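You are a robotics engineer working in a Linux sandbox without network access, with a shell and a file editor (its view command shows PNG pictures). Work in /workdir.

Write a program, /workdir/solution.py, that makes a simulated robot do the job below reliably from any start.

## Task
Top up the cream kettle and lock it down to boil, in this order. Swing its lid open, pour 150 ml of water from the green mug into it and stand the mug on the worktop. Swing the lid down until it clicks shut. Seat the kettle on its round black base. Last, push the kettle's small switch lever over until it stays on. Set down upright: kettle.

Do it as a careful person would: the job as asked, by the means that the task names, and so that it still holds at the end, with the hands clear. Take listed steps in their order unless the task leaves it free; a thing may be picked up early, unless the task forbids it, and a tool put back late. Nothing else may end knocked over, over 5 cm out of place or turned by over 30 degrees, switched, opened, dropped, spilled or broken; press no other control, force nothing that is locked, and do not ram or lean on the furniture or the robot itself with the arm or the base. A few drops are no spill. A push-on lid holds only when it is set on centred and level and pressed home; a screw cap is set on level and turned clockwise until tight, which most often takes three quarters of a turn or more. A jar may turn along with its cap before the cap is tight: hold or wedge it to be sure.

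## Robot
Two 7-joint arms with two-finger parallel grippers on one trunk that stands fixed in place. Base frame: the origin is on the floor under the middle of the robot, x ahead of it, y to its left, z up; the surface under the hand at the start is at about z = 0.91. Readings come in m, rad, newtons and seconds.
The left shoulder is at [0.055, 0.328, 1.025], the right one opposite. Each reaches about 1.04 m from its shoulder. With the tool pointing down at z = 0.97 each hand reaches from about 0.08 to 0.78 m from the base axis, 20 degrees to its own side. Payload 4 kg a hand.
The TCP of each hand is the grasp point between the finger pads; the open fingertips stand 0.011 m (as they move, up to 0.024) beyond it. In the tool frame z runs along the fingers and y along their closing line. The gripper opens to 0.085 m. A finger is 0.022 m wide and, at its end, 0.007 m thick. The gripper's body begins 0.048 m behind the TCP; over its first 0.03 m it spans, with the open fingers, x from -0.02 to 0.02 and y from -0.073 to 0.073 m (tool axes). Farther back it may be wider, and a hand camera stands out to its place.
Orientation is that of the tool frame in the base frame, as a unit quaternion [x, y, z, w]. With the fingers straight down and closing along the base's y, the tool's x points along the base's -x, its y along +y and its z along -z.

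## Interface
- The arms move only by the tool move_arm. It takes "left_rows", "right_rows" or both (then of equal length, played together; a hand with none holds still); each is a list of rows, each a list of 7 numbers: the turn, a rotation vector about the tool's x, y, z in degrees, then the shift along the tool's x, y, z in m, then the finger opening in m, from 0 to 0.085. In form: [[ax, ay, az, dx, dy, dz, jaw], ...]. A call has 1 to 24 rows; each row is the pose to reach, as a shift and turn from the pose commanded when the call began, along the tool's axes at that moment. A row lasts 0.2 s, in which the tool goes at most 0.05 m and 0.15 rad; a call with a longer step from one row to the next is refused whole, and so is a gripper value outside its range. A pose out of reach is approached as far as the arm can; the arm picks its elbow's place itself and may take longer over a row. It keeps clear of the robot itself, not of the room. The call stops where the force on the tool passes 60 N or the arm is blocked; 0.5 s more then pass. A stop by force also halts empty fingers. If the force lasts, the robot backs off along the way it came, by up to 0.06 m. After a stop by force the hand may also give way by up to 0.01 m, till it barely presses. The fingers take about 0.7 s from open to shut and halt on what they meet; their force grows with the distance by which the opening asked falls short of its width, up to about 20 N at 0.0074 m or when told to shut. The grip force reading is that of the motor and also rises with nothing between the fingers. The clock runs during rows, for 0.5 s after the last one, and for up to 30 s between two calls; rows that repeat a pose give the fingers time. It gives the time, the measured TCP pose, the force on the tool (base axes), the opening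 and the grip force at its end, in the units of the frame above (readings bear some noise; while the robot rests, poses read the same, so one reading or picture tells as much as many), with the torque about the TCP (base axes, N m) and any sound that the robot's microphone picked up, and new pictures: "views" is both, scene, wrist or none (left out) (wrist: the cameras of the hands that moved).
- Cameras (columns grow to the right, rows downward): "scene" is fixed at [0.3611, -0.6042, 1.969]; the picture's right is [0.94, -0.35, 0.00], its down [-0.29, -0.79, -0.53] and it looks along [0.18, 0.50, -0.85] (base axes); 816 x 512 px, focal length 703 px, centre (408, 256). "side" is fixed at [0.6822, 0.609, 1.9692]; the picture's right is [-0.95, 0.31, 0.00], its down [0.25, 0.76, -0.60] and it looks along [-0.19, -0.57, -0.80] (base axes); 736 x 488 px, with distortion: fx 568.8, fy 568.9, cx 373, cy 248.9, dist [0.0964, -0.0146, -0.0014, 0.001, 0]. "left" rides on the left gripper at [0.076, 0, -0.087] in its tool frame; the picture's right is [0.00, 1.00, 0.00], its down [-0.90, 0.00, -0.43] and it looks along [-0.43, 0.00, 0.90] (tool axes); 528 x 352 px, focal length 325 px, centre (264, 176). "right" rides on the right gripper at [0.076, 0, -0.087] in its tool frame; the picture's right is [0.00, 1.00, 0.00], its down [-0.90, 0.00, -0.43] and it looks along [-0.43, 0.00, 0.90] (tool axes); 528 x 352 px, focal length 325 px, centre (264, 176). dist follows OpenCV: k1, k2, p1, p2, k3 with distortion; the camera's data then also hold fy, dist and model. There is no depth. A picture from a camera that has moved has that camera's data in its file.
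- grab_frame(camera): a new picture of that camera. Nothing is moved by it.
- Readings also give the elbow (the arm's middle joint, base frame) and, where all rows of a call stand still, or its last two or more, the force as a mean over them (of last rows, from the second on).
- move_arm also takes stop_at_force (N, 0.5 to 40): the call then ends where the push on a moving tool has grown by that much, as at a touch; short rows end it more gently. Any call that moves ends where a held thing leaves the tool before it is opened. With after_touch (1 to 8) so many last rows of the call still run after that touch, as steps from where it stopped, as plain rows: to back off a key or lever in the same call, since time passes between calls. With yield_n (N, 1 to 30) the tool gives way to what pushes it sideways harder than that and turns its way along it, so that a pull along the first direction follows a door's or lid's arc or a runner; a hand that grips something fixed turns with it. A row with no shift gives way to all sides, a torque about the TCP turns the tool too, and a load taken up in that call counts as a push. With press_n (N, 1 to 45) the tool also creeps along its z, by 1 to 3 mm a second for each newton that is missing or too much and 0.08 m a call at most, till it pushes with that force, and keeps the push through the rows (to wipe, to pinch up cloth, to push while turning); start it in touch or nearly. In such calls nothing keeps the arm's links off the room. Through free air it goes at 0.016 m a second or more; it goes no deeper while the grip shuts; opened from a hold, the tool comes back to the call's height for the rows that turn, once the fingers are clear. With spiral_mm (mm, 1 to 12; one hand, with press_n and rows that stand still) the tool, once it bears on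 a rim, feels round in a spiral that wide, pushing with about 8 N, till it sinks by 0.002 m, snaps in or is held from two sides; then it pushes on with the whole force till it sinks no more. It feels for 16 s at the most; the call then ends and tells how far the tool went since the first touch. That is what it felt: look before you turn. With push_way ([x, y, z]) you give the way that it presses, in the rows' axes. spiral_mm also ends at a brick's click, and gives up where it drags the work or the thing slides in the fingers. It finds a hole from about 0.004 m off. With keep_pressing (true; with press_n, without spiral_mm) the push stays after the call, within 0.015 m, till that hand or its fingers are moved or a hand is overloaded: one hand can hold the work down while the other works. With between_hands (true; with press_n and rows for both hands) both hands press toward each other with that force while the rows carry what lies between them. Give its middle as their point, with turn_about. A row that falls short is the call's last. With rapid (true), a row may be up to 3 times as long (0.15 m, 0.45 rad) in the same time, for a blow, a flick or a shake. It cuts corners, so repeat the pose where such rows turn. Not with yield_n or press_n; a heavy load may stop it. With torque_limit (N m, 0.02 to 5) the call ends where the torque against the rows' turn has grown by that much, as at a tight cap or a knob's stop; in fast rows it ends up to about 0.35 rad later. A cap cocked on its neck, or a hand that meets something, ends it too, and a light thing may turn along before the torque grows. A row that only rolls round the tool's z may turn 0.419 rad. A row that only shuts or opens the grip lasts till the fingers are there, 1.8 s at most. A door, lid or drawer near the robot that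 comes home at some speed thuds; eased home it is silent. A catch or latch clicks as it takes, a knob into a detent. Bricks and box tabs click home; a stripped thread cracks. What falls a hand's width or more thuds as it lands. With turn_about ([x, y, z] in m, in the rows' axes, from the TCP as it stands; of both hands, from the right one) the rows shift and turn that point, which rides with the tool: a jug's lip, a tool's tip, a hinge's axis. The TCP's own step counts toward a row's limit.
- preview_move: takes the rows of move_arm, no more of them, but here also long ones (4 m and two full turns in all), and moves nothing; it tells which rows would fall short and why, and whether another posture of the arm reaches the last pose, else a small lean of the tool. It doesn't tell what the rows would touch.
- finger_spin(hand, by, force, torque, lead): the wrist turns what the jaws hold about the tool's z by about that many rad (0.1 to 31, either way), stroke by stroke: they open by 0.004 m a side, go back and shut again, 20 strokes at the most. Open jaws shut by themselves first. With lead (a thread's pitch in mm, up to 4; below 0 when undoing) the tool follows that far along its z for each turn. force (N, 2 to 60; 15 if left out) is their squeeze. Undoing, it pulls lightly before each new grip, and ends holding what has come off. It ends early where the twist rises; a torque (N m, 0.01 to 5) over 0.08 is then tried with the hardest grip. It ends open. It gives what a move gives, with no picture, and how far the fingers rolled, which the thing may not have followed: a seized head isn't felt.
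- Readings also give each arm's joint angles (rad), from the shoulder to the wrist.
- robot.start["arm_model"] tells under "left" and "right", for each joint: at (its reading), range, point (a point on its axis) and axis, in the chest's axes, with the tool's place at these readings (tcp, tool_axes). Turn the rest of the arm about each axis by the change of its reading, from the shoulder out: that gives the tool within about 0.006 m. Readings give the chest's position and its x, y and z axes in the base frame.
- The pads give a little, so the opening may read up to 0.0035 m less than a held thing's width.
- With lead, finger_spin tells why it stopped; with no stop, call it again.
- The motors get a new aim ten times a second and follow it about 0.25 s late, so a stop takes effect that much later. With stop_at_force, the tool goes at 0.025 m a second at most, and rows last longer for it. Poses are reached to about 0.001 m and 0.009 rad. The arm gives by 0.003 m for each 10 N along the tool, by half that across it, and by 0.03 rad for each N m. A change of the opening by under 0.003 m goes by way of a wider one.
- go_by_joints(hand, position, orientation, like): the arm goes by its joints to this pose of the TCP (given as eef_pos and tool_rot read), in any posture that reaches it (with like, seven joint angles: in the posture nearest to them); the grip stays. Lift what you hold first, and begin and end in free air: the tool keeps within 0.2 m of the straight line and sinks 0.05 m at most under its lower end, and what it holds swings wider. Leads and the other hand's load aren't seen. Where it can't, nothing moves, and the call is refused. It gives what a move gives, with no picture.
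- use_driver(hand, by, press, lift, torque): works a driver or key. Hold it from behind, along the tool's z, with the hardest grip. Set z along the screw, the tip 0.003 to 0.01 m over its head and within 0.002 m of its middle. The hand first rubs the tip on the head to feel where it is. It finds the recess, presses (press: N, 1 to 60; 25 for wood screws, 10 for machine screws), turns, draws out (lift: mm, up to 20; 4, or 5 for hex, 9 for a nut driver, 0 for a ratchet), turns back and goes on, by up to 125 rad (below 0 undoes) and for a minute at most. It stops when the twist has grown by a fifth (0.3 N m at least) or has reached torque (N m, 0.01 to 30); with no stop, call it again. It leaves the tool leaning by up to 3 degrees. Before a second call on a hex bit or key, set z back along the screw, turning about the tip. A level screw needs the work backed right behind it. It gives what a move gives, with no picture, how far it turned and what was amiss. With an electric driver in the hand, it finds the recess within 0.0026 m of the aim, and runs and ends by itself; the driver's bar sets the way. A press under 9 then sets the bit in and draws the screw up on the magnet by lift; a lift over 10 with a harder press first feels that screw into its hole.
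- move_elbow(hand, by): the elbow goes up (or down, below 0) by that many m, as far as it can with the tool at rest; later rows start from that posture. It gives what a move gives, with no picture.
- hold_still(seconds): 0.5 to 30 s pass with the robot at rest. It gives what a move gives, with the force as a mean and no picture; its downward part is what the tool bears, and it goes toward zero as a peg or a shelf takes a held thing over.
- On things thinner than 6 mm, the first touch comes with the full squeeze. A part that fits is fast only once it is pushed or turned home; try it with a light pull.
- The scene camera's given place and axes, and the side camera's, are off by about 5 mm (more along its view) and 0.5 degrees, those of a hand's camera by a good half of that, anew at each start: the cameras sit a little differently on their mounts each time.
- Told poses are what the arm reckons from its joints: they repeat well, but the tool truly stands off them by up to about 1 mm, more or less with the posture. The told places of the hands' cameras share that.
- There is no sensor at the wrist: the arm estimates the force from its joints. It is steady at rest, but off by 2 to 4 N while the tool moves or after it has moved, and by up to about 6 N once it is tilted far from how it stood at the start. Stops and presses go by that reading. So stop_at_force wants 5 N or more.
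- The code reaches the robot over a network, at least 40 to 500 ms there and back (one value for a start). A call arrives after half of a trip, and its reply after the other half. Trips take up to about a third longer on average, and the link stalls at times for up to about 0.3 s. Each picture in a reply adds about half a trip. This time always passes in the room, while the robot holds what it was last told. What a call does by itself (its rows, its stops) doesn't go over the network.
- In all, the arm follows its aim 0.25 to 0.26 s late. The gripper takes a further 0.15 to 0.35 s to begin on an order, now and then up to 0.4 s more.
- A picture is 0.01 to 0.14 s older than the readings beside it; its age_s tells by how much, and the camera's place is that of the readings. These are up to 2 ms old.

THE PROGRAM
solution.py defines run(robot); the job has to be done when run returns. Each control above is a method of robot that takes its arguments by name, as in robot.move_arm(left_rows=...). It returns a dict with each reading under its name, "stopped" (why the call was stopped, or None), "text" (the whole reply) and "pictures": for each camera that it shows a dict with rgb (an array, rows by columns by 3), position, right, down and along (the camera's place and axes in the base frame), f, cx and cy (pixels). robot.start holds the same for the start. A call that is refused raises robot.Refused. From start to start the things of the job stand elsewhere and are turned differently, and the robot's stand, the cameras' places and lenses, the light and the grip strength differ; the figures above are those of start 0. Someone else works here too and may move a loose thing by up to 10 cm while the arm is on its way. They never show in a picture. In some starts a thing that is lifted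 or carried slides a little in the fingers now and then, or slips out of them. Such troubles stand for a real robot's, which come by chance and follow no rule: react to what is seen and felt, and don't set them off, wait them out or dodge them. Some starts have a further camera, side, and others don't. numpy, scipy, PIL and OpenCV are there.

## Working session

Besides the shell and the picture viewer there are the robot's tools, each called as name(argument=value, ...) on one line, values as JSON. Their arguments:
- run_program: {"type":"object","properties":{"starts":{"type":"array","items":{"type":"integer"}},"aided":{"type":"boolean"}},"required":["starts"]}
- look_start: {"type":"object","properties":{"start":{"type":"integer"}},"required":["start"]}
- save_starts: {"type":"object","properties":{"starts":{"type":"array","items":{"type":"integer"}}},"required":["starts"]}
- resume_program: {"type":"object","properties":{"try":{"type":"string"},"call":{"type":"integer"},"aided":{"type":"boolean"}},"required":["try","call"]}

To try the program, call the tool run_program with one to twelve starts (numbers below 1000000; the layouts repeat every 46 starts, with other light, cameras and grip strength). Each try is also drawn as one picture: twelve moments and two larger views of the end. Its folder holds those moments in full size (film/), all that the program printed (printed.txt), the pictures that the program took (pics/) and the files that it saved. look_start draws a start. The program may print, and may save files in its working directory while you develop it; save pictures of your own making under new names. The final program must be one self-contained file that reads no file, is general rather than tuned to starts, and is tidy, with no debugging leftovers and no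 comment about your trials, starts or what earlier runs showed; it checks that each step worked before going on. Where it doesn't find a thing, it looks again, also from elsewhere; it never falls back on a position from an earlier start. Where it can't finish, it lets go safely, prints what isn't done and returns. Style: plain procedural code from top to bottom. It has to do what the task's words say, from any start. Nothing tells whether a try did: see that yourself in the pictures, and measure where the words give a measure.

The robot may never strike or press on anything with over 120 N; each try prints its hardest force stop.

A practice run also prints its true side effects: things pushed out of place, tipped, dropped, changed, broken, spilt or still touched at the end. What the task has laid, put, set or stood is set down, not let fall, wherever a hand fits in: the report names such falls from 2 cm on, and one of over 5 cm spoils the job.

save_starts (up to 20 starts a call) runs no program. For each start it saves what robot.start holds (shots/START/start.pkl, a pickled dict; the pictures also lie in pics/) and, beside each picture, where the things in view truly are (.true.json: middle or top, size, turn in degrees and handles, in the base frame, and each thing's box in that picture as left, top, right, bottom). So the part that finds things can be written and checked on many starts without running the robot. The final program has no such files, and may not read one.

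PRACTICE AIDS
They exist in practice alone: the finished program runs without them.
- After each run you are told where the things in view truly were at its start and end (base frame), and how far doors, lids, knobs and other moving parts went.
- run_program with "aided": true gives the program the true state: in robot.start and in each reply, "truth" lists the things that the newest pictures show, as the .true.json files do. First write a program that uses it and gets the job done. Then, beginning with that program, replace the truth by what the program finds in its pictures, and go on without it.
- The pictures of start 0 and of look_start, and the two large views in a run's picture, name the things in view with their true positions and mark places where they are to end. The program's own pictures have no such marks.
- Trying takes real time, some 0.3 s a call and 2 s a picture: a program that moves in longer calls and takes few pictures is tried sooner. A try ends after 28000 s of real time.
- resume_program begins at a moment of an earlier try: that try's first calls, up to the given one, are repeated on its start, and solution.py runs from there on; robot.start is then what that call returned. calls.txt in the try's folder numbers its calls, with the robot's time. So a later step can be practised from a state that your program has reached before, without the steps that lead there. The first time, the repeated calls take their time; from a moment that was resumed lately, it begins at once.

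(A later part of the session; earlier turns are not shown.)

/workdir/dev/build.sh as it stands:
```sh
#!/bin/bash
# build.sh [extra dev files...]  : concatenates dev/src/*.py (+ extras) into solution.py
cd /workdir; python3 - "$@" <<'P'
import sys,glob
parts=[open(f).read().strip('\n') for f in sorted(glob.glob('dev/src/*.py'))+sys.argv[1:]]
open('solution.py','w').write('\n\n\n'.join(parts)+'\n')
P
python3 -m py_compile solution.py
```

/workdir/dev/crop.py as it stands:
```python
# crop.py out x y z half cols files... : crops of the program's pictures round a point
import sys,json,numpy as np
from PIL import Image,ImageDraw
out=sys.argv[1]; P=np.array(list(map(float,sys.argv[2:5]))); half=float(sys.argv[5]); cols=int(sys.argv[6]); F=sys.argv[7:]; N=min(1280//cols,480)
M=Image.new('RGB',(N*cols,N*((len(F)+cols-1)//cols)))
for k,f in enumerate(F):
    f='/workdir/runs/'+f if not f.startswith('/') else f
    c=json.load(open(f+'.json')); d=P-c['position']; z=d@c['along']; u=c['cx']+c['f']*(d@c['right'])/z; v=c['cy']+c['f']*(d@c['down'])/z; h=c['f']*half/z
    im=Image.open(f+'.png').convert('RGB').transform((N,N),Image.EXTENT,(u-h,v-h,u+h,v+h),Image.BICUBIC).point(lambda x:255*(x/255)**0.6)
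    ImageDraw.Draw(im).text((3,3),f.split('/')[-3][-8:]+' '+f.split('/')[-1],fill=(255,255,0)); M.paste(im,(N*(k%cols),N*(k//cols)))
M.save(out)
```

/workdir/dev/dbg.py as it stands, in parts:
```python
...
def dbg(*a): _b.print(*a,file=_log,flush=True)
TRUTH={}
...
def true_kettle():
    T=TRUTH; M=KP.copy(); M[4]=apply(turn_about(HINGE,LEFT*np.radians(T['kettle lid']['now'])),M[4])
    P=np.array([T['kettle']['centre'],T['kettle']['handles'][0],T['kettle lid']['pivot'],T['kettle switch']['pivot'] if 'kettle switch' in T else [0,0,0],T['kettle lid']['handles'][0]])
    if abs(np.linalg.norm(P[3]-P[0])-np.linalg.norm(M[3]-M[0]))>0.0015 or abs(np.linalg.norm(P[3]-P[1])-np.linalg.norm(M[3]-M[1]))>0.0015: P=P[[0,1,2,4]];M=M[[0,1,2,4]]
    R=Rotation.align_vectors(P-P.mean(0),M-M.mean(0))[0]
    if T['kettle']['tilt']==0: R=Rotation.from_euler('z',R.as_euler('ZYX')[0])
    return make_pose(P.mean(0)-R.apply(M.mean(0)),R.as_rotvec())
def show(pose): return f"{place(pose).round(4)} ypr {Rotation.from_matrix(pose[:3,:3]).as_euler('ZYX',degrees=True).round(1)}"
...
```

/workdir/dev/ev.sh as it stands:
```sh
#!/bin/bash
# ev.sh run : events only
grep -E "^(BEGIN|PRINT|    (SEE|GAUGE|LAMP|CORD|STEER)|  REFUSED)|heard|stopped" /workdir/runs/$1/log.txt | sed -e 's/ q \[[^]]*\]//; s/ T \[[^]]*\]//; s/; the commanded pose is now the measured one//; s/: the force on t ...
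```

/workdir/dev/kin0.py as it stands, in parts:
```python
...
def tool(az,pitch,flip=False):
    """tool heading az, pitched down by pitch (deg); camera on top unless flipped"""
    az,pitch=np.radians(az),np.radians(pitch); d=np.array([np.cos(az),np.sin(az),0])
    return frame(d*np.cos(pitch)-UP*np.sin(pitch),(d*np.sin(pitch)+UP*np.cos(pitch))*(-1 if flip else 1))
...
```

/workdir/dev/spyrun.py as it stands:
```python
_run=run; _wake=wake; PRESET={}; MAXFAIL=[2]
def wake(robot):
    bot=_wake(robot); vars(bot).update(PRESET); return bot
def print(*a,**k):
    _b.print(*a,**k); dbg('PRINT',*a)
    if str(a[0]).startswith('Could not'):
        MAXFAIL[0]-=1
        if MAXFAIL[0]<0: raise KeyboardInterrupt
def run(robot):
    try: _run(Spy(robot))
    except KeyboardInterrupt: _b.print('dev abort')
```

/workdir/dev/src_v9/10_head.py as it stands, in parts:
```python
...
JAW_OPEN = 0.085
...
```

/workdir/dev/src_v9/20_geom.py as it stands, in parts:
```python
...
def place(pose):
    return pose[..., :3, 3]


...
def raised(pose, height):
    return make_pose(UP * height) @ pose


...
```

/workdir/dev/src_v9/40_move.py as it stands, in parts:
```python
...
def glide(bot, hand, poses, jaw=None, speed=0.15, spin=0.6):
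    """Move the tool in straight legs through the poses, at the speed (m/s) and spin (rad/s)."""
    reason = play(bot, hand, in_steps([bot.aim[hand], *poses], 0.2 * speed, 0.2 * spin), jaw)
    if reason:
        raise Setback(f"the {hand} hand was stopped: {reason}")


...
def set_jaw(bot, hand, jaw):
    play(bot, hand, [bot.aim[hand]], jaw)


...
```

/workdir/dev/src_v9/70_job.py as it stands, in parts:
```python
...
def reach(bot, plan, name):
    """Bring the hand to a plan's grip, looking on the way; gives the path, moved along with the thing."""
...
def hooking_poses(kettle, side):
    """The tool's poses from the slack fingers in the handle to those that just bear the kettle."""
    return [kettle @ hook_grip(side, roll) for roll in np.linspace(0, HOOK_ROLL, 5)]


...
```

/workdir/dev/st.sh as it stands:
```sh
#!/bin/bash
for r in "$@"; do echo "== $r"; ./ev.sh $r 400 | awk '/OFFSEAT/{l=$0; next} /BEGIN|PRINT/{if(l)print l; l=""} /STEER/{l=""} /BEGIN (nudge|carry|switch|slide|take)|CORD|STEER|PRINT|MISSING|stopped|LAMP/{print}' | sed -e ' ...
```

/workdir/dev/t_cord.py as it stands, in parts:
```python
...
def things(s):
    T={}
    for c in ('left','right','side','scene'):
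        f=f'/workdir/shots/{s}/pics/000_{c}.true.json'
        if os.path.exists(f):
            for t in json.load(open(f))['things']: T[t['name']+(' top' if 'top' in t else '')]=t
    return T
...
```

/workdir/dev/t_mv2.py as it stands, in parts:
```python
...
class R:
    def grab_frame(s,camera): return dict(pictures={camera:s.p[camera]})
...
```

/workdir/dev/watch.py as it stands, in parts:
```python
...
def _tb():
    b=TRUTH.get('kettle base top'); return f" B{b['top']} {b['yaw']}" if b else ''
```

View /workdir/view/a.png

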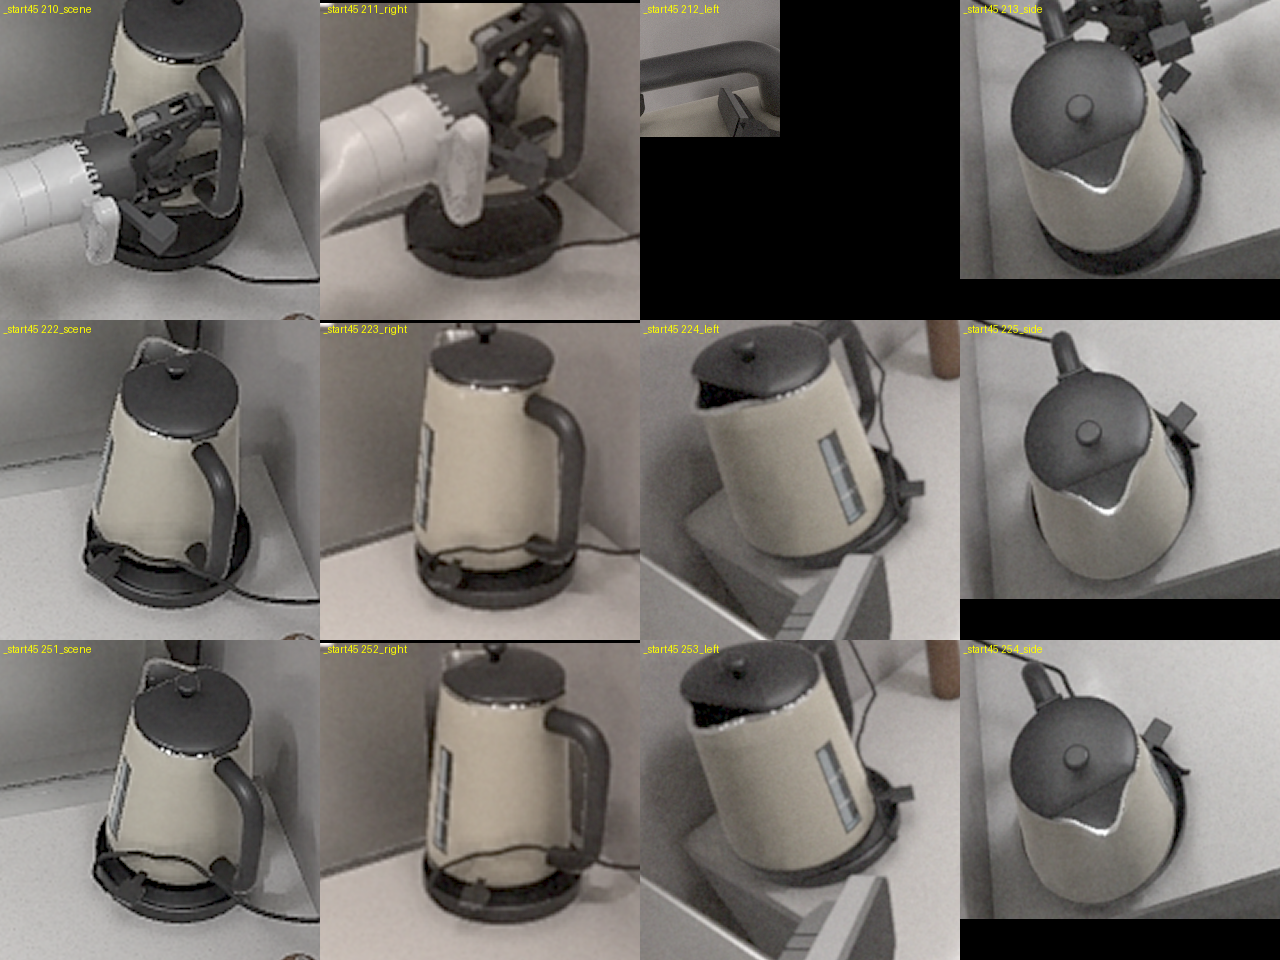

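```bash
cd /workdir/dev; grep -l "nudge\|CORD" ../runs/*/log.txt | cut -d/ -f3 | tr '\n' ' '; echo; for r in $(grep -l "nudge\|CORD" ../runs/*/log.txt | cut -d/ -f3); do echo "== $r"; ./st.sh $r | grep -E "OFFSEAT|CORD|nudge|LAMP" | sed 's/.*OFFSEAT/OFFSEAT/' | cut -c1-150; done 2>&1 | head -90; grep -n -i "cord" src_v3/*.py | cut -c1-220
```

```text
022_start10 022_start2 022_start3 022_start5 023_start13 023_start18 023_start2 023_start33 026_start2 026_start3 027_start13 
== 022_start10
 CORD 1 [0.013 0.0225 0. ]
OFFSEAT 4.1 true 1.4
 LAMP True
OFFSEAT 3.0 true 1.4
== 022_start2
 CORD 259 [0.0751 0.063 0. ]
BEGIN nudge_base left 2.7
 CORD 237 [0.0598 0.0501 0. ]
 CORD 238 [0.11 0. 0. ]
OFFSEAT 27.9 true 28.9
 CORD 239 [0.11 0. 0. ]
OFFSEAT 8.8 true 23.6
 CORD 240 [0.11 0. 0. ]
OFFSEAT 18.1 true 23.4
 CORD 241 [0.11 0. 0. ]
OFFSEAT 8.5 true 8.8
 CORD 242 [0.11 0. 0. ]
OFFSEAT 7.2 true 6.3
OFFSEAT 5.2 true 6.3
 LAMP True
OFFSEAT 5.9 true 6.3
== 022_start3
 CORD 195 [-0.0537 -0.031 0. ]
 CORD 196 [-0.0267 -0.0733 0. ]
OFFSEAT 7.6 true 26.5
OFFSEAT 4.9 true 2.2
 LAMP True
OFFSEAT 7.3 true 2.2
== 022_start5
 CORD 1 [-0.0167 0.0199 0. ]
OFFSEAT 3.8 true 1.8
 LAMP True
OFFSEAT 2.2 true 1.8
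== 023_start13
 CORD 265 [-0.017 0.0965 0. ] 98 B[0.642, 0.0, 0.927] -64.0
BEGIN nudge_base left 2.6
 CORD 214 [-0.028 0.0771 0. ] 82 B[0.623, 0.046, 0.927] -46.0
BEGIN nudge_base left 2.2
 CORD 130 [-0.0212 0.0583 0. ] 62 B[0.607, 0.089, 0.927] -23.0
OFFSEAT 4.6 true 15.1 [0.6106 0.061 0.9292] ypr [-80.3 -2.4 -0.5] B[0.609, 0.075, 0.927] -24.0
 LAMP True
OFFSEAT 6.0 true 15.1 [0.6106 0.061 0.9292] ypr [-80.3 -2.4 -0.5] B[0.609, 0.075, 0.927] -24.0
== 023_start18
 CORD 180 [-0.0758 0.0904 0. ] 118 B[0.808, 0.084, 0.927] 2.0
OFFSEAT 8.0 true 9.2 [0.8049 0.0789 0.93 ] ypr [-116.3 0.1 3. ] B[0.808, 0.084, 0.927] 2.0
 LAMP True
OFFSEAT 8.9 true 9.2 [0.8049 0.0789 0.93 ] ypr [-116.3 0.1 3. ] B[0.808, 0.084, 0.927] 2.0
== 023_start2
 CORD 248 [0.072 0.0604 0. ] 94 B[0.772, 0.141, 0.927] -132.0
BEGIN nudge_base left 2.8
 CORD 226 [0.0476 0.0567 0. ] 74 B[0.793, 0.18, 0.927] -103.0
BEGIN nudge_base left 2.9
 CORD 153 [0.0475 0.0399 0. ] 62 B[0.808, 0.223, 0.927] -77.0
 CORD 158 [0.0475 0.0399 0. ] 62 B[0.808, 0.223, 0.927] -77.0
 CORD 126 [0.027 0.0468 0. ] 54 B[0.808, 0.223, 0.927] -77.0
== 023_start33
 CORD 176 [-0.0846 -0.0308 0. ] 90 B[0.799, 0.271, 0.927] -162.0
BEGIN nudge_base left 2.8
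 #56 127.1 (282) mo feel<nudge_base l [0.7781, 0.2194, 0.955] F [-2.3, -0.2, 0.1] w 0.0 31.3 stopped in row 6 (left hand) touch; the commanded pose no
 CORD 119 [-0.0468 -0.027 0. ] 54 B[0.749, 0.269, 0.927] 178.0
 CORD 142 [-0.0468 -0.027 0. ] 54 B[0.749, 0.269, 0.927] 178.0
BEGIN nudge_base left 2.2
 #131 251.2 (580) mo feel<nudge_base l [0.7193, 0.2261, 0.9547] F [-0.5, -0.9, 0.7] w 0.0 29.1 stopped in row 6 (left hand) touch; the commanded pose 
 CORD 1 [-0.0217 0.0038 0. ] 22 B[0.702, 0.277, 0.927] 152.0
OFFSEAT 11.2 true 12.5 [0.7117 0.2814 0.9298] ypr [-59.6 0.4 3. ] B[0.702, 0.277, 0.927] 152.0
OFFSEAT 16.9 true 26.4 [0.7247 0.2713 0.9327] ypr [-57.9 -1.7 4.9] B[0.702, 0.277, 0.927] 152.0
== 026_start2
 CORD 254 [0.072 0.0604 0. ] 94 B[0.772, 0.141, 0.927] -132.0
 CORD 252 [0.072 0.0604 0. ] 94 B[0.772, 0.141, 0.927] -132.0
 CORD 256 [0.072 0.0604 0. ] 94 B[0.772, 0.141, 0.927] -132.0
== 026_start3
 CORD 201 [-0.0537 -0.031 0. ] 62 B[0.856, 0.246, 0.927] -178.0
== 027_start13
 CORD 261 [0. 0.094 0. ] 94 B[0.642, 0.0, 0.927] -64.0
src_v3/10_head.py:90:def changed(record, **fields):
src_v3/10_head.py:91:    return SimpleNamespace(**{**vars(record), **fields})
src_v3/40_move.py:108:                          cord=None, landing=0 * UP, nudges=0, plan=None, cameras=list(robot.start["pictures"]),
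src_v3/50_see.py:296:def find_cord(bot, hand):
src_v3/50_see.py:297:    """Points of the base's cord: where it meets the rim, and where it runs across the dish."""
src_v3/60_plan.py:164:def landing_beside(bot, cord):
src_v3/60_plan.py:165:    """The least offset from the base, rather on the near side, at which the kettle can come down beside the cord."""
src_v3/60_plan.py:169:    clear = np.linalg.norm(offsets[:, None] - cord, axis=-1).min(1) - KETTLE_RADIUS
src_v3/60_plan.py:175:    """Swing the base a little from under its cord, about the cord's end, with a fingertip in the free side of its dish."""
src_v3/70_job.py:189:def note_cord(bot, cord):
src_v3/70_job.py:190:    bot.cord, bot.landing = cord, landing_beside(bot, cord)
src_v3/70_job.py:193:def look_at_cord(bot):
src_v3/70_job.py:198:    note_cord(bot, find_cord(bot, plan.hand))
src_v3/70_job.py:255:    """See how the cord lies, and nudge the base where the cord runs right across it."""
src_v3/70_job.py:256:    look_at_cord(bot)
src_v3/70_job.py:262:        look_at_cord(bot)
src_v3/70_job.py:268:    """Bring the kettle to its seat from the worktop, from the base's rim, or from the cord under its high side."""
src_v3/70_job.py:279:        note_cord(bot, np.vstack([bot.cord, -0.04 * heading(bearing(axis(kettle, 2)))]))
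```

```bash
cd /workdir/dev; cat > /tmp/r.py <<'EOF'
MAXFAIL[0]=1
PRESET.update(poured=150,clicks=1,cameras=['scene','right','left','side'])
EOF
./build.sh dev/dbg.py dev/spyrun.py dev/watch.py /tmp/r.py
```

```text
(no output)
```

resume_program(try="044_start45", call=158, aided=true)

```text
start 45: the program ran to its end; ended at 512 s after 89 calls; force stops 0; side effects: kettle base cord is still touched; picture: runs/045_start45/film.png
truly, at the start (base frame, m): kettle lid middle [0.521, -0.213, 1.109], turned to -0.0 degrees (shut 0.0, open 82.0); mug middle [0.457, 0.238, 0.957], turned 72.0 degrees; kettle middle [0.547, -0.225, 1.008], turned -25.0 degrees; left kitchen unit worktop top [0.638, -0.047, 0.91], turned -90.0 degrees; kettle base top [0.806, 0.247, 0.927], turned -95.0 degrees; kettle switch middle [0.528, -0.323, 0.932], turned to -0.0 degrees (shut 0.0, open 14.0); microwave power dial middle [0.46, 0.477, 1.044], turned to 180.0 degrees (shut 0.0, open 180.0); microwave timer dial middle [0.46, 0.477, 0.947], turned to 0.0 degrees (shut 0.0, open 300.0); microwave door middle [0.488, 0.706, 0.991], turned to 0.0 degrees (shut 0.0, open 100.0)
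truly, at the end (base frame, m): kettle lid middle [0.833, 0.24, 1.129], turned to -0.0 degrees (shut 0.0, open 82.0); mug middle [0.456, 0.24, 0.957], turned 73.0 degrees; kettle middle [0.847, 0.221, 1.027], turned -60.0 degrees; left kitchen unit worktop top [0.638, -0.047, 0.91], turned -90.0 degrees; kettle switch middle [0.776, 0.157, 0.946], turned to 0.0 degrees (shut 0.0, open 14.0); kettle base cord middle [0.841, 0.126, 0.979]; kettle base middle [0.829, 0.225, 0.921], turned 127.0 degrees; kettle base plug middle [0.938, 0.03, 1.08], turned -90.0 degrees; pepper mill middle [0.848, -0.06, 1.0], turned 90.0 degrees; microwave cord middle [0.888, 0.554, 0.949]
truly, parts that move: kettle lid turns from 0 (shut) to 82 (open) degrees: -0 at the start, -0 to 82 on the way, -0 at the end; kettle switch turns from 0 (shut) to 14 (open) degrees: -0 at the start, -0 to -0 on the way, 0 at the end; microwave power dial turns from 0 (shut) to 180 (open) degrees: 180 at the start, 180 to 180 on the way, 180 at the end; microwave timer dial turns from 0 (shut) to 300 (open) degrees: 0 at the start, 0 to 0 on the way, 0 at the end; microwave door turns from 0 (shut) to 100 (open) degrees: 0 at the start, 0 to 0 on the way, 0 at the end
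Could not seat the kettle: the kettle does not hang on the fingers
Could not seat the kettle: the kettle does not hang on the fingers
dev abort
```

save_starts(starts=[36,37,38,39,40,41,42,43,44,45])

```text
shots/36: start.pkl, pics/000_scene.true.json, pics/000_right.true.json, pics/000_left.true.json, pics/000_side.true.json
shots/37: start.pkl, pics/000_scene.true.json, pics/000_right.true.json, pics/000_left.true.json, pics/000_side.true.json
shots/38: start.pkl, pics/000_scene.true.json, pics/000_right.true.json, pics/000_left.true.json, pics/000_side.true.json
shots/39: start.pkl, pics/000_scene.true.json, pics/000_right.true.json, pics/000_left.true.json, pics/000_side.true.json
shots/40: start.pkl, pics/000_scene.true.json, pics/000_right.true.json, pics/000_left.true.json, pics/000_side.true.json
shots/41: start.pkl, pics/000_scene.true.json, pics/000_right.true.json, pics/000_left.true.json, pics/000_side.true.json
shots/42: start.pkl, pics/000_scene.true.json, pics/000_right.true.json, pics/000_left.true.json, pics/000_side.true.json
shots/43: start.pkl, pics/000_scene.true.json, pics/000_right.true.json, pics/000_left.true.json, pics/000_side.true.json
shots/44: start.pkl, pics/000_scene.true.json, pics/000_right.true.json, pics/000_left.true.json, pics/000_side.true.json
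shots/45: start.pkl, pics/000_scene.true.json, pics/000_right.true.json, pics/000_left.true.json, pics/000_side.true.json
```

```bash
cd /workdir/dev; ./build.sh; sed -e 's/ q \[[^]]*\]//; s/ T \[[^]]*\]//' ../runs/045_start45/log.txt | grep -v "swing<\|pause<" | cut -c1-230 | head -48; echo; for r in ../runs/04[0-3]*; do s=${r##*start}; echo -n "$((s%46)):$(grep -o 'OFFSEAT [0-9.]*' $r/log.txt | cut -d' ' -f2 | tail -4 | tr '\n' ',') "; done
```

```text
    SEE kit -0,7 | mil 0,2 | ket -0,2 y-0.1 | bas 1,3 | mug 1,6 y-0.7 lid 0 -0.0 4.8s
BEGIN carry_kettle left 2.7
  #5 359.7 (25) mo set_jaw<begin l [0.4069, 0.4402, 1.3413] F [1.98, -3.83, 0.99] w 0.0604 0.1
    SEE kit -0,7 | mil -1,1 | ket -2,1 y-0.0 | bas -1,-0 | mug -0,3 y0.6 lid 0 -0.0 0.9s
  #13 376.6 (63) mo feel<reach l [0.5793, -0.1276, 1.0198] F [1.2, -7.0, 0.6] w 0.0604 0.0
    SEE kit -0,7 | mil -0,1 | ket -0,0 y-0.1 | bas 0,-1 | mug 1,2 y1.1 lid 0 -0.0 0.9s
  #18 382.0 (79) mo feel<reach l [0.6291, -0.1628, 1.0198] F [0.8, -6.7, -1.0] w 0.0604 0.1
  #19 383.3 (82) mo set_jaw<carry_kettle l [0.6287, -0.164, 1.0202] F [1.64, -6.54, -0.24] w 0.0851 0.0
  #20 388.8 (99) mo carry_kettle<seat_kettle l [0.6283, -0.1637, 1.1039] F [1.2, -6.5, -15.8] w 0.0844 0.1
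  #21 389.8 (101) mo carry_kettle<seat_kettle l [0.6287, -0.164, 1.1089] F [0.9, -6.0, -14.9] w 0.0844 0.0
    SEE kit -0,7 | mil -2,1 | ket -1,0,-2 t0.4 y0.1 | bas -1,-1 | mug -1,2 y0.9 lid 0 -0.0 0.8s
  #26 395.9 (122) mo carry_kettle<seat_kettle l [0.6803, 0.0505, 1.1116] F [0.6, -6.4, -16.2] w 0.0844 0.1
  #27 399.5 (130) mo carry_kettle<seat_kettle l [0.8282, 0.1596, 1.1086] F [-1.5, -5.8, -15.7] w 0.0844 0.1
    SEE kit -0,7 | mil -1,-2 | ket -1,-1,-4 t0.6 y0.4 | bas -1,-6 | mug 2,-1 y1.1 lid 0 -0.0 0.9s
  #32 404.2 (147) mo steer_kettle<steer_kettle l [0.8241, 0.1559, 1.0618] F [-1.4, -5.2, -17.0] w 0.0844 0.0
    STEER  B[0.806, 0.247, 0.927] -95.0 [0.8065 0.2428 0.9416] ypr [-81.4  -0.6  -0.4]
  #33 407.8 (161) mo carry_kettle<seat_kettle l [0.8234, 0.1568, 1.0371] F [-2.1, -5.3, -2.5] w 0.0851 0.0
  #34 409.1 (166) mo set_jaw<let_go l [0.8239, 0.1565, 1.0373] F [-1.47, -4.83, -1.6] w 0.06 0.0
  #35 411.6 (173) mo let_go<stand_back l [0.7345, 0.1407, 1.097] F [0.0, -5.5, -1.6] w 0.06 0.0
    SEE kit -0,7 | mil -0,4 | ket -0,4,-1 t0.7 y0.3 | bas -0,4 | mug 1,6 y-0.2 | OFFSEAT 30.9 true 30.2 [0.8105 0.2468 0.9312] ypr [-79.8   3.7   1.5] B[0.803, 0.219, 0.927] -71.0 lid 0 -0.0 0.9s
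BEGIN carry_kettle left 2.0
  #43 425.0 (204) mo set_jaw<begin l [0.4072, 0.4403, 1.3412] F [2.86, -6.06, -0.68] w 0.06 0.2
    SEE kit -0,7 | mil -1,-0 | ket -0,-1,-3 t0.4 y0.1 | bas -2,-2 | mug 1,1 y1.0 | OFFSEAT 31.0 true 30.2 [0.8105 0.2468 0.9312] ypr [-79.8   3.7   1.5] B[0.803, 0.219, 0.927] -71.0 lid 0 -0.0 0.8s
  #51 439.6 (239) mo feel<reach l [0.7703, 0.1394, 1.0297] F [-1.1, -5.0, -1.9] w 0.06 0.1
    SEE kit -0,7 | mil -0,1 | ket -0,-1,-2 t0.4 y0.2 | bas -1,-2 | mug 2,-1 y0.9 | OFFSEAT 30.6 true 30.2 [0.8105 0.2468 0.9312] ypr [-79.8   3.7   1.5] B[0.803, 0.219, 0.927] -71.0 lid 0 -0.0 0.8s
  #56 444.9 (260) mo feel<reach l [0.8292, 0.1493, 1.0327] F [-2.7, -6.2, -1.5] w 0.0604 0.8
  #57 446.2 (266) mo set_jaw<carry_kettle l [0.8294, 0.1491, 1.035] F [-1.27, -5.21, -0.37] w 0.0851 0.0
  #58 451.5 (289) mo carry_kettle<seat_kettle l [0.8305, 0.1572, 1.1147] F [-0.9, -6.9, -3.2] w 0.0851 0.0
  #59 452.4 (292) mo carry_kettle<seat_kettle l [0.8305, 0.1573, 1.1147] F [-0.79, -7.35, -3.45] w 0.0851 0.0
  #60 457.9 (313) mo carry_kettle<seat_kettle l [0.8291, 0.1487, 1.0457] F [-0.3, -5.2, -0.7] w 0.0851 0.0
  #61 460.0 (322) mo carry_kettle<seat_kettle l [0.8295, 0.1499, 1.0329] F [-1.4, -4.8, -1.0] w 0.0851 0.0
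PRINT Could not seat the kettle: the kettle does not hang on the fingers
  #62 461.6 (329) mo set_jaw<let_go l [0.8294, 0.1499, 1.0328] F [-1.0, -5.01, -1.13] w 0.0604 0.0
  #63 464.1 (337) mo let_go<stand_back l [0.7414, 0.1333, 1.0902] F [0.1, -4.4, -2.4] w 0.0604 0.1
    SEE kit -0,7 | mil -1,3 | ket -2,4,-0 t1.3 y-7.2 | bas 9,4 | mug 0,6 y-0.2 | OFFSEAT 31.0 true 35.1 [0.8234 0.2475 0.9304] ypr [-69.9   2.8   2.2] B[0.806, 0.218, 0.927] -69.0 lid 0 -0.0 1.0s
BEGIN carry_kettle left 2.1
  #71 477.5 (370) mo set_jaw<begin l [0.4071, 0.4401, 1.3419] F [2.8, -6.26, 1.37] w 0.0604 0.1
    SEE kit -0,7 | mil 0,0 | ket -1,-1,-3 t0.2 y0.1 | bas 9,-1 | mug 2,1 y0.7 | OFFSEAT 30.7 true 35.1 [0.8234 0.2475 0.9304] ypr [-69.9   2.8   2.2] B[0.806, 0.218, 0.927] -69.0 lid 0 -0.0 0.8s
  #79 492.0 (405) mo feel<reach l [0.8005, 0.1356, 1.0304] F [-1.9, -2.9, -2.2] w 0.0604 0.0
    SEE kit -0,7 | mil 1,1 | ket -1,-1,-2 t0.3 y0.2 | bas 8,-0 | mug 2,-1 y1.2 | OFFSEAT 29.9 true 35.1 [0.8234 0.2475 0.9304] ypr [-69.9   2.8   2.2] B[0.806, 0.218, 0.927] -69.0 lid 0 -0.0 0.9s
  #84 497.2 (434) mo feel<reach l [0.856, 0.1551, 1.033] F [-4.9, -4.6, -2.8] w 0.0604 0.8
  #85 498.5 (440) mo set_jaw<carry_kettle l [0.8566, 0.1552, 1.0341] F [-2.68, -4.81, -1.75] w 0.0851 0.1
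  #86 503.8 (460) mo carry_kettle<seat_kettle l [0.8563, 0.1645, 1.1139] F [-2.2, -4.4, -1.3] w 0.0851 0.1
  #87 504.7 (463) mo carry_kettle<seat_kettle l [0.8562, 0.1644, 1.114] F [-2.32, -4.17, -1.55] w 0.0851 0.0
  #88 510.2 (477) mo carry_kettle<seat_kettle l [0.8568, 0.1548, 1.0455] F [-0.3, -4.5, -0.9] w 0.0851 0.0
  #89 512.4 (486) mo carry_kettle<seat_kettle l [0.8569, 0.1556, 1.0336] F [0.7, -4.1, -1.2] w 0.0851 0.0
PRINT Could not seat the kettle: the kettle does not hang on the fingers

12:15.0,16.0,16.5,15.3, 19:2.6,0.5,0.9,2.5, 4:4.8,4.2,3.4,4.7, 18:13.0,13.1,12.8,13.1, 15:3.1,2.3,1.9,3.3, 16:6.2,2.6,1.5,6.4, 29:2.8,2.7,2.3,2.8, 25:4.6,4.2,4.4,4.1, 11:2.8,2.8,2.9,2.5, 10:3.8,3.7,3.5,3.8, 8:4.5,3.0,2.6,4.4, 1:3.0,2.3,1.9,2.9, 6:2.8,1.9,1.1,3.0, 3:8.2,7.9,8.2,8.1, 13:14.7,15.7,15.0,15.1, 7:5.0,3.6,3.2,4.7, 14:3.2,3.7,3.3,3.0, 5:5.1,3.9,3.9,5.2, 9:5.4,3.9,3.5,5.3, 0:5.1,3.5,3.1,4.8, 23:2.1,3.3,4.0,3.0, 27:2.8,1.9,1.2,2.9, 32:10.8,11.1,11.0,10.8, 28:3.3,3.0,2.1,3.2, 17:2.5,1.8,1.3,2.3, 26:3.3,2.6,3.0,3.7, 31:3.7,3.1,2.4,3.6, 21:3.4,2.5,1.8,3.5, 35:2.0,2.3,1.7,2.1, 30:3.5,2.3,1.4,3.8, 22:3.7,2.3,1.8,3.4, 24:3.3,4.0,4.0,3.2, 2:15.3,14.6,15.1,15.6, 20:4.9,3.0,2.3,4.5, 33:13.2,13.0,14.6,13.0, 34:3.5,3.6,2.5,3.7, 
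```

```bash
cd /workdir/dev; sed -n '158,162p;192,200p' ../runs/045_start45/calls.txt | tr '\n' ';'; grep -n "#3[5-9] " ../runs/045_start45/log.txt | cut -c1-60; cat > /tmp/r2.py <<'EOF'
MAXFAIL[0]=0
PRESET.update(poured=150,clicks=1,cameras=['scene','right','left','side'])
def carry_kettle(bot, plan):
    path = reach(bot, plan, "kettle")
    hand, spot = plan.hand, bot.things["kettle"]
    def snap(tag):
        for c in ('right','left'): bot.robot.grab_frame(camera=c)
        K=true_kettle(); dbg('    STEER',tag,_tb(),show(K),'tool in kettle',show(np.linalg.inv(K)@bot.tool[hand]))
    snap('in')
    set_jaw(bot, hand, JAW_OPEN); snap('open')
    for p in hooking_poses(spot, plan.side)[2::2]:
        glide(bot, hand, [p], speed=0.025, spin=0.15); snap('hook')
    for h in (0.008,0.008,0.015):
        glide(bot, hand, [raised(bot.aim[hand],h)], speed=0.025); snap('up')
    raise KeyboardInterrupt
EOF
./build.sh dev/dbg.py dev/spyrun.py dev/watch.py /tmp/r2.py
```

```text
158 350.9 s hold_still;159 351.1 s grab_frame;160 351.5 s grab_frame;161 351.8 s grab_frame;162 352.2 s grab_frame;192 409.1 s move_arm;193 411.6 s move_arm;194 413.5 s go_by_joints;195 419.4 s go_by_joints;196 420.7 s hold_still;197 420.9 s grab_frame;198 421.2 s grab_frame;199 421.6 s grab_frame;200 421.9 s grab_frame;22:  #35 411.6 (173) mo let_go<stand_back l [0.7345, 0.1407,
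23:  #36 413.5 (177) go swing<rest l [0.7343, 0.1401, 1.2379
24:  #37 419.4 (188) go swing<rest l [0.407, 0.4404, 1.3412]
25:  #38 420.7 (190) ho pause<rest l [0.4072, 0.4402, 1.3412
```

resume_program(try="045_start45", call=196, aided=true)

```text
start 45: the program ran to its end; ended at 461 s after 38 calls; force stops 0; side effects: kettle is still touched; kettle base cord is still touched; picture: runs/047_start45/film.png
truly, at the start (base frame, m): kettle lid middle [0.521, -0.213, 1.109], turned to -0.0 degrees (shut 0.0, open 82.0); mug middle [0.457, 0.238, 0.957], turned 72.0 degrees; kettle middle [0.547, -0.225, 1.008], turned -25.0 degrees; left kitchen unit worktop top [0.638, -0.047, 0.91], turned -90.0 degrees; kettle base top [0.806, 0.247, 0.927], turned -95.0 degrees; kettle switch middle [0.528, -0.323, 0.932], turned to -0.0 degrees (shut 0.0, open 14.0); microwave power dial middle [0.46, 0.477, 1.044], turned to 180.0 degrees (shut 0.0, open 180.0); microwave timer dial middle [0.46, 0.477, 0.947], turned to 0.0 degrees (shut 0.0, open 300.0); microwave door middle [0.488, 0.706, 0.991], turned to 0.0 degrees (shut 0.0, open 100.0)
truly, at the end (base frame, m): kettle lid middle [0.82, 0.23, 1.129], turned to -0.0 degrees (shut 0.0, open 82.0); mug middle [0.456, 0.24, 0.957], turned 73.0 degrees; kettle middle [0.831, 0.209, 1.027], turned -71.0 degrees; left kitchen unit worktop top [0.638, -0.047, 0.91], turned -90.0 degrees; kettle switch middle [0.749, 0.16, 0.946], turned to 0.0 degrees (shut 0.0, open 14.0); kettle base cord middle [0.817, 0.127, 0.998]; kettle base plug middle [0.938, 0.03, 1.08], turned -90.0 degrees; kettle base middle [0.813, 0.217, 0.921], turned 115.0 degrees; pepper mill middle [0.848, -0.06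, 1.0], turned 90.0 degrees; microwave cord middle [0.888, 0.554, 0.949]
truly, parts that move: kettle lid turns from 0 (shut) to 82 (open) degrees: -0 at the start, -0 to -0 on the way, -0 at the end; kettle switch turns from 0 (shut) to 14 (open) degrees: -0 at the start, -0 to -0 on the way, 0 at the end; microwave power dial turns from 0 (shut) to 180 (open) degrees: 180 at the start, 180 to 180 on the way, 180 at the end; microwave timer dial turns from 0 (shut) to 300 (open) degrees: 0 at the start, 0 to 0 on the way, 0 at the end; microwave door turns from 0 (shut) to 100 (open) degrees: 0 at the start, 0 to 0 on the way, 0 at the end
dev abort
```

```bash
cd /workdir/dev; ./build.sh; sed -e 's/ q \[[^]]*\]//' ../runs/046_start45/log.txt | grep -v "swing<\|pause<\|SEE" | cut -c1-200 | tail -17; ls ../runs/046_start45/pics | grep png | tail -14 | tr '\n' ' '; p=046_start45/pics; python3 crop.py /workdir/view/a.png 0.82 0.17 1.01 0.11 4 $(ls ../runs/$p | grep right.png | tail -7 | sed "s#.png##; s#^#$p/#" | sed -n '1p;2p;4p;7p')
```

```text
sed: can't read ../runs/046_start45/log.txt: No such file or directory
ls: cannot access '../runs/046_start45/pics': No such file or directory
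ls: cannot access '../runs/046_start45/pics': No such file or directory
Traceback (most recent call last):
AttributeError: '_idat' object has no attribute 'fileno'

During handling of the above exception, another exception occurred:

Traceback (most recent call last):
  File "/workdir/dev/crop.py", line 11, in <module>
    M.save(out)
    ~~~~~~^^^^^
ValueError: cannot write empty image
```

View /workdir/view/a.png

```bash
cd /workdir/dev; sed -e 's/ q \[[^]]*\]//; s/carry_kettle<seat_kettle//' ../runs/047_start45/log.txt | grep -v "swing<\|pause<\|SEE" | cut -c1-200 | tail -14; p=047_start45/pics; python3 crop.py /workdir/view/a.png 0.82 0.17 1.01 0.11 4 $(ls ../runs/$p | grep right.png | tail -7 | sed "s#.png##; s#^#$p/#" | sed -n '1p;2p;4p;7p')
```

```text
  #18 448.8 (86) mo feel<reach l [0.8288, 0.149, 1.0327] F [-4.6, -6.1, -2.9] T [-0.01, -0.37, 0.9] w 0.0604 0.8
    STEER in  B[0.805, 0.219, 0.927] -69.0 [0.8122 0.2471 0.9312] ypr [-78.4   3.6   1.5] tool in kettle [ 0.0929 -0.0007  0.1075] ypr [ -0.9   0.4 -90. ]
  #21 450.7 (98) mo set_jaw<carry_kettle l [0.8294, 0.1494, 1.0351] F [-2.79, -6.26, -1.33] T [0.05, -0.5, 0.63] w 0.0847 0.1
    STEER open  B[0.805, 0.219, 0.927] -69.0 [0.8122 0.2472 0.9312] ypr [-78.4   3.7   1.5] tool in kettle [0.0924 0.     0.1102] ypr [ -1.    0.  -89.8]
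  #24 452.8 (113) mo  l [0.8288, 0.1486, 1.0388] F [-1.9, -4.2, -4.5] T [0.04, -0.29, 0.56] w 0.0855 0.1
    STEER hook  B[0.805, 0.219, 0.927] -69.0 [0.813  0.2445 0.9309] ypr [-76.6   3.2   1.8] tool in kettle [ 0.0908 -0.0034  0.1132] ypr [ -2.5   5.8 -89.7]
  #27 455.0 (128) mo  l [0.8285, 0.1481, 1.0448] F [-2.6, -5.0, -8.6] T [-0.65, -0.42, 0.8] w 0.0851 0.0
    STEER hook  B[0.805, 0.219, 0.927] -69.0 [0.8169 0.2458 0.9309] ypr [-76.5   3.4   1.8] tool in kettle [ 0.0908 -0.0078  0.1197] ypr [ -2.5  10.4 -90. ]
  #30 456.7 (141) mo  l [0.8287, 0.1482, 1.0525] F [-2.5, -5.5, -11.2] T [-0.3, -0.39, 0.73] w 0.0844 0.0
    STEER up  B[0.805, 0.219, 0.927] -69.0 [0.8194 0.2449 0.9306] ypr [-76.    2.5   2. ] tool in kettle [ 0.0906 -0.0101  0.1265] ypr [ -3.4  11.8 -90.2]
  #33 458.4 (155) mo  l [0.8287, 0.1477, 1.0669] F [-3.9, -6.0, -2.0] T [-0.07, -0.52, 0.94] w 0.0863 1.0
    STEER up  B[0.805, 0.219, 0.927] -69.0 [0.8227 0.2442 0.9304] ypr [-71.5   2.8   2.2] tool in kettle [ 0.0868 -0.0195  0.1416] ypr [ -7.8  11.6 -89.5]
  #36 460.3 (170) mo  l [0.8289, 0.1483, 1.078] F [-1.4, -7.3, -3.7] T [-0.12, -0.58, 0.73] w 0.0851 0.0
    STEER up  B[0.805, 0.219, 0.927] -69.0 [0.8231 0.2445 0.9304] ypr [-71.4   2.7   2.3] tool in kettle [ 0.086  -0.0191  0.1527] ypr [ -8.   11.8 -90.2]
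```

View /workdir/view/a.png

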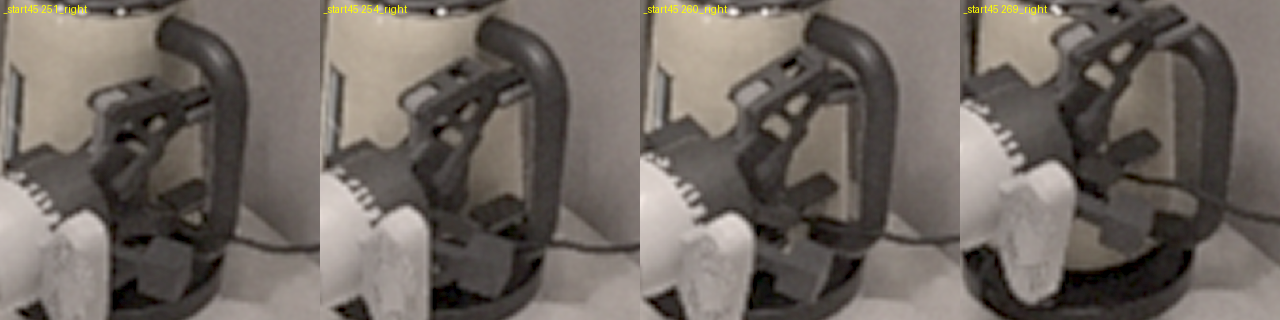

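```bash
cd /workdir/dev; cat > /tmp/r2.py <<'EOF'
MAXFAIL[0]=0
PRESET.update(poured=150,clicks=1,cameras=['scene','right','left','side'])
_st2=steer_kettle
def steer_kettle(bot):
    _st2(bot); hand=bot.plan.hand
    def snap(tag):
        bot.robot.grab_frame(camera='right')
        K=true_kettle(); b=TRUTH.get('kettle base',{}); dbg('    STEER',tag,_tb(),b.get('centre'),b.get('yaw'),b.get('tilt'),show(K),'in',place(np.linalg.inv(K)@bot.tool[hand]).round(4),bot.force[hand])
    for i in range(9):
        glide(bot, hand, [raised(bot.aim[hand],-0.002)], speed=0.01); snap(i)
    for i in range(2):
        glide(bot, hand, [raised(bot.aim[hand],0.01)], speed=0.02); snap('up')
    raise KeyboardInterrupt
EOF
./build.sh dev/dbg.py dev/spyrun.py dev/watch.py /tmp/r2.py
```

```text
(no output)
```

resume_program(try="044_start45", call=158, aided=true)

```text
start 45: the program ran to its end; ended at 437 s after 58 calls; force stops 0; side effects: none; picture: runs/048_start45/film.png
truly, at the start (base frame, m): kettle lid middle [0.521, -0.213, 1.109], turned to -0.0 degrees (shut 0.0, open 82.0); mug middle [0.457, 0.238, 0.957], turned 72.0 degrees; kettle middle [0.547, -0.225, 1.008], turned -25.0 degrees; left kitchen unit worktop top [0.638, -0.047, 0.91], turned -90.0 degrees; kettle base top [0.806, 0.247, 0.927], turned -95.0 degrees; kettle switch middle [0.528, -0.323, 0.932], turned to -0.0 degrees (shut 0.0, open 14.0); microwave power dial middle [0.46, 0.477, 1.044], turned to 180.0 degrees (shut 0.0, open 180.0); microwave timer dial middle [0.46, 0.477, 0.947], turned to 0.0 degrees (shut 0.0, open 300.0); microwave door middle [0.488, 0.706, 0.991], turned to 0.0 degrees (shut 0.0, open 100.0)
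truly, at the end (base frame, m): kettle lid middle [0.68, -0.095, 1.109], turned to -0.0 degrees (shut 0.0, open 82.0); mug middle [0.456, 0.24, 0.957], turned 73.0 degrees; kettle middle [0.665, -0.118, 1.008], turned -122.0 degrees; left kitchen unit worktop top [0.638, -0.047, 0.91], turned -90.0 degrees; kettle base top [0.776, 0.201, 0.927], turned -66.0 degrees; kettle switch middle [0.571, -0.087, 0.932], turned to 0.0 degrees (shut 0.0, open 14.0); pepper mill middle [0.848, -0.06, 1.0], turned 90.0 degrees; kettle base cord middle [0.797, 0.107, 0.985]; kettle base plug middle [0.938, 0.03, 1.08], turned -90.0 degrees; kettle base middle [0.776, 0.201, 0.921], turned 114.0 degrees
truly, parts that move: kettle lid turns from 0 (shut) to 82 (open) degrees: -0 at the start, -0 to -0 on the way, -0 at the end; kettle switch turns from 0 (shut) to 14 (open) degrees: -0 at the start, -0 to 0.1 on the way, 0 at the end; microwave power dial turns from 0 (shut) to 180 (open) degrees: 180 at the start, 180 to 180 on the way, 180 at the end; microwave timer dial turns from 0 (shut) to 300 (open) degrees: 0 at the start, 0 to 0 on the way, 0 at the end; microwave door turns from 0 (shut) to 100 (open) degrees: 0 at the start, 0 to 0 on the way, 0 at the end
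dev abort
```

```bash
cd /workdir/dev; ./build.sh; r=$(ls ../runs | tail -1); echo $r; grep STEER ../runs/$r/log.txt | tr -s ' ' | cut -c7-220; p=$r/pics; python3 crop.py /workdir/view/a.png 0.80 0.2 0.95 0.11 4 $(ls ../runs/$p | grep right.png | tail -11 | sed "s#.png##; s#^#$p/#" | sed -n '1p;3,7p;9p;11p')
```

```text
048_start45
 B[0.806, 0.247, 0.927] -95.0 [0.8059 0.2432 0.9428] ypr [-80.9 -0.6 -0.4]
 0 B[0.806, 0.247, 0.927] -95.0 [0.806, 0.247, 0.921] 85.0 0 [0.8062 0.2429 0.9407] ypr [-81.1 -0.5 -0.2] in [0.0897 0.0032 0.1195] [ -1.5 -4.8 -16.5]
 1 B[0.806, 0.247, 0.927] -95.0 [0.806, 0.247, 0.921] 85.0 0 [0.8072 0.2429 0.9387] ypr [-81.1 -0.5 -0.2] in [0.0899 0.0031 0.1193] [ -0.9 -4.4 -16.7]
 2 B[0.806, 0.247, 0.927] -95.0 [0.801, 0.219, 0.921] 110.0 0 [0.8082 0.2432 0.9359] ypr [-82.8 -0.4 -0.7] in [0.0898 0.003 0.1196] [ -1.7 -4.2 -16.4]
 3 B[0.806, 0.247, 0.927] -95.0 [0.801, 0.219, 0.921] 110.0 0 [0.8072 0.2436 0.9339] ypr [-82.6 -0.4 -0.9] in [0.0894 0.003 0.1206] [ -1.4 -4.9 -16.3]
 4 B[0.806, 0.247, 0.927] -95.0 [0.801, 0.219, 0.921] 110.0 0 [0.808 0.243 0.9337] ypr [-82.1 -0.5 -0.5] in [0.0897 0.0027 0.1202] [ -1.8 -5.2 -14.9]
 5 B[0.806, 0.247, 0.927] -95.0 [0.801, 0.219, 0.921] 110.0 0 [0.8085 0.2441 0.933 ] ypr [-82. 0. 0.] in [0.09 0.003 0.1201] [ -0.6 -6.4 -12. ]
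 6 B[0.806, 0.247, 0.927] -95.0 [0.801, 0.219, 0.921] 110.0 0 [0.8083 0.2437 0.9322] ypr [-81.8 0. 0. ] in [0.0897 0.0031 0.1198] [-0.9 -7.1 -8.7]
 7 B[0.806, 0.247, 0.927] -95.0 [0.801, 0.219, 0.921] 110.0 0 [0.8086 0.2462 0.9324] ypr [-81.2 1. 0.5] in [0.0896 0.0031 0.1198] [ 0. -7.4 -5.5]
 8 B[0.806, 0.247, 0.927] -95.0 [0.8, 0.219, 0.921] 110.0 0 [0.8081 0.247 0.9322] ypr [-81. 1.4 0.5] in [0.0898 0.0027 0.1188] [ 0.6 -7.6 -4.7]
 up B[0.806, 0.247, 0.927] -95.0 [0.8, 0.219, 0.921] 110.0 0 [0.8069 0.2442 0.9342] ypr [-80.7 0. 0. ] in [0.0897 0.0024 0.1192] [ -0.2 -4.9 -15.9]
 up B[0.806, 0.247, 0.927] -95.0 [0.8, 0.219, 0.921] 110.0 0 [0.8071 0.2424 0.9438] ypr [-80.6 -0.5 0.2] in [0.0899 0.0028 0.1193] [ -0.1 -5.5 -18.4]
```

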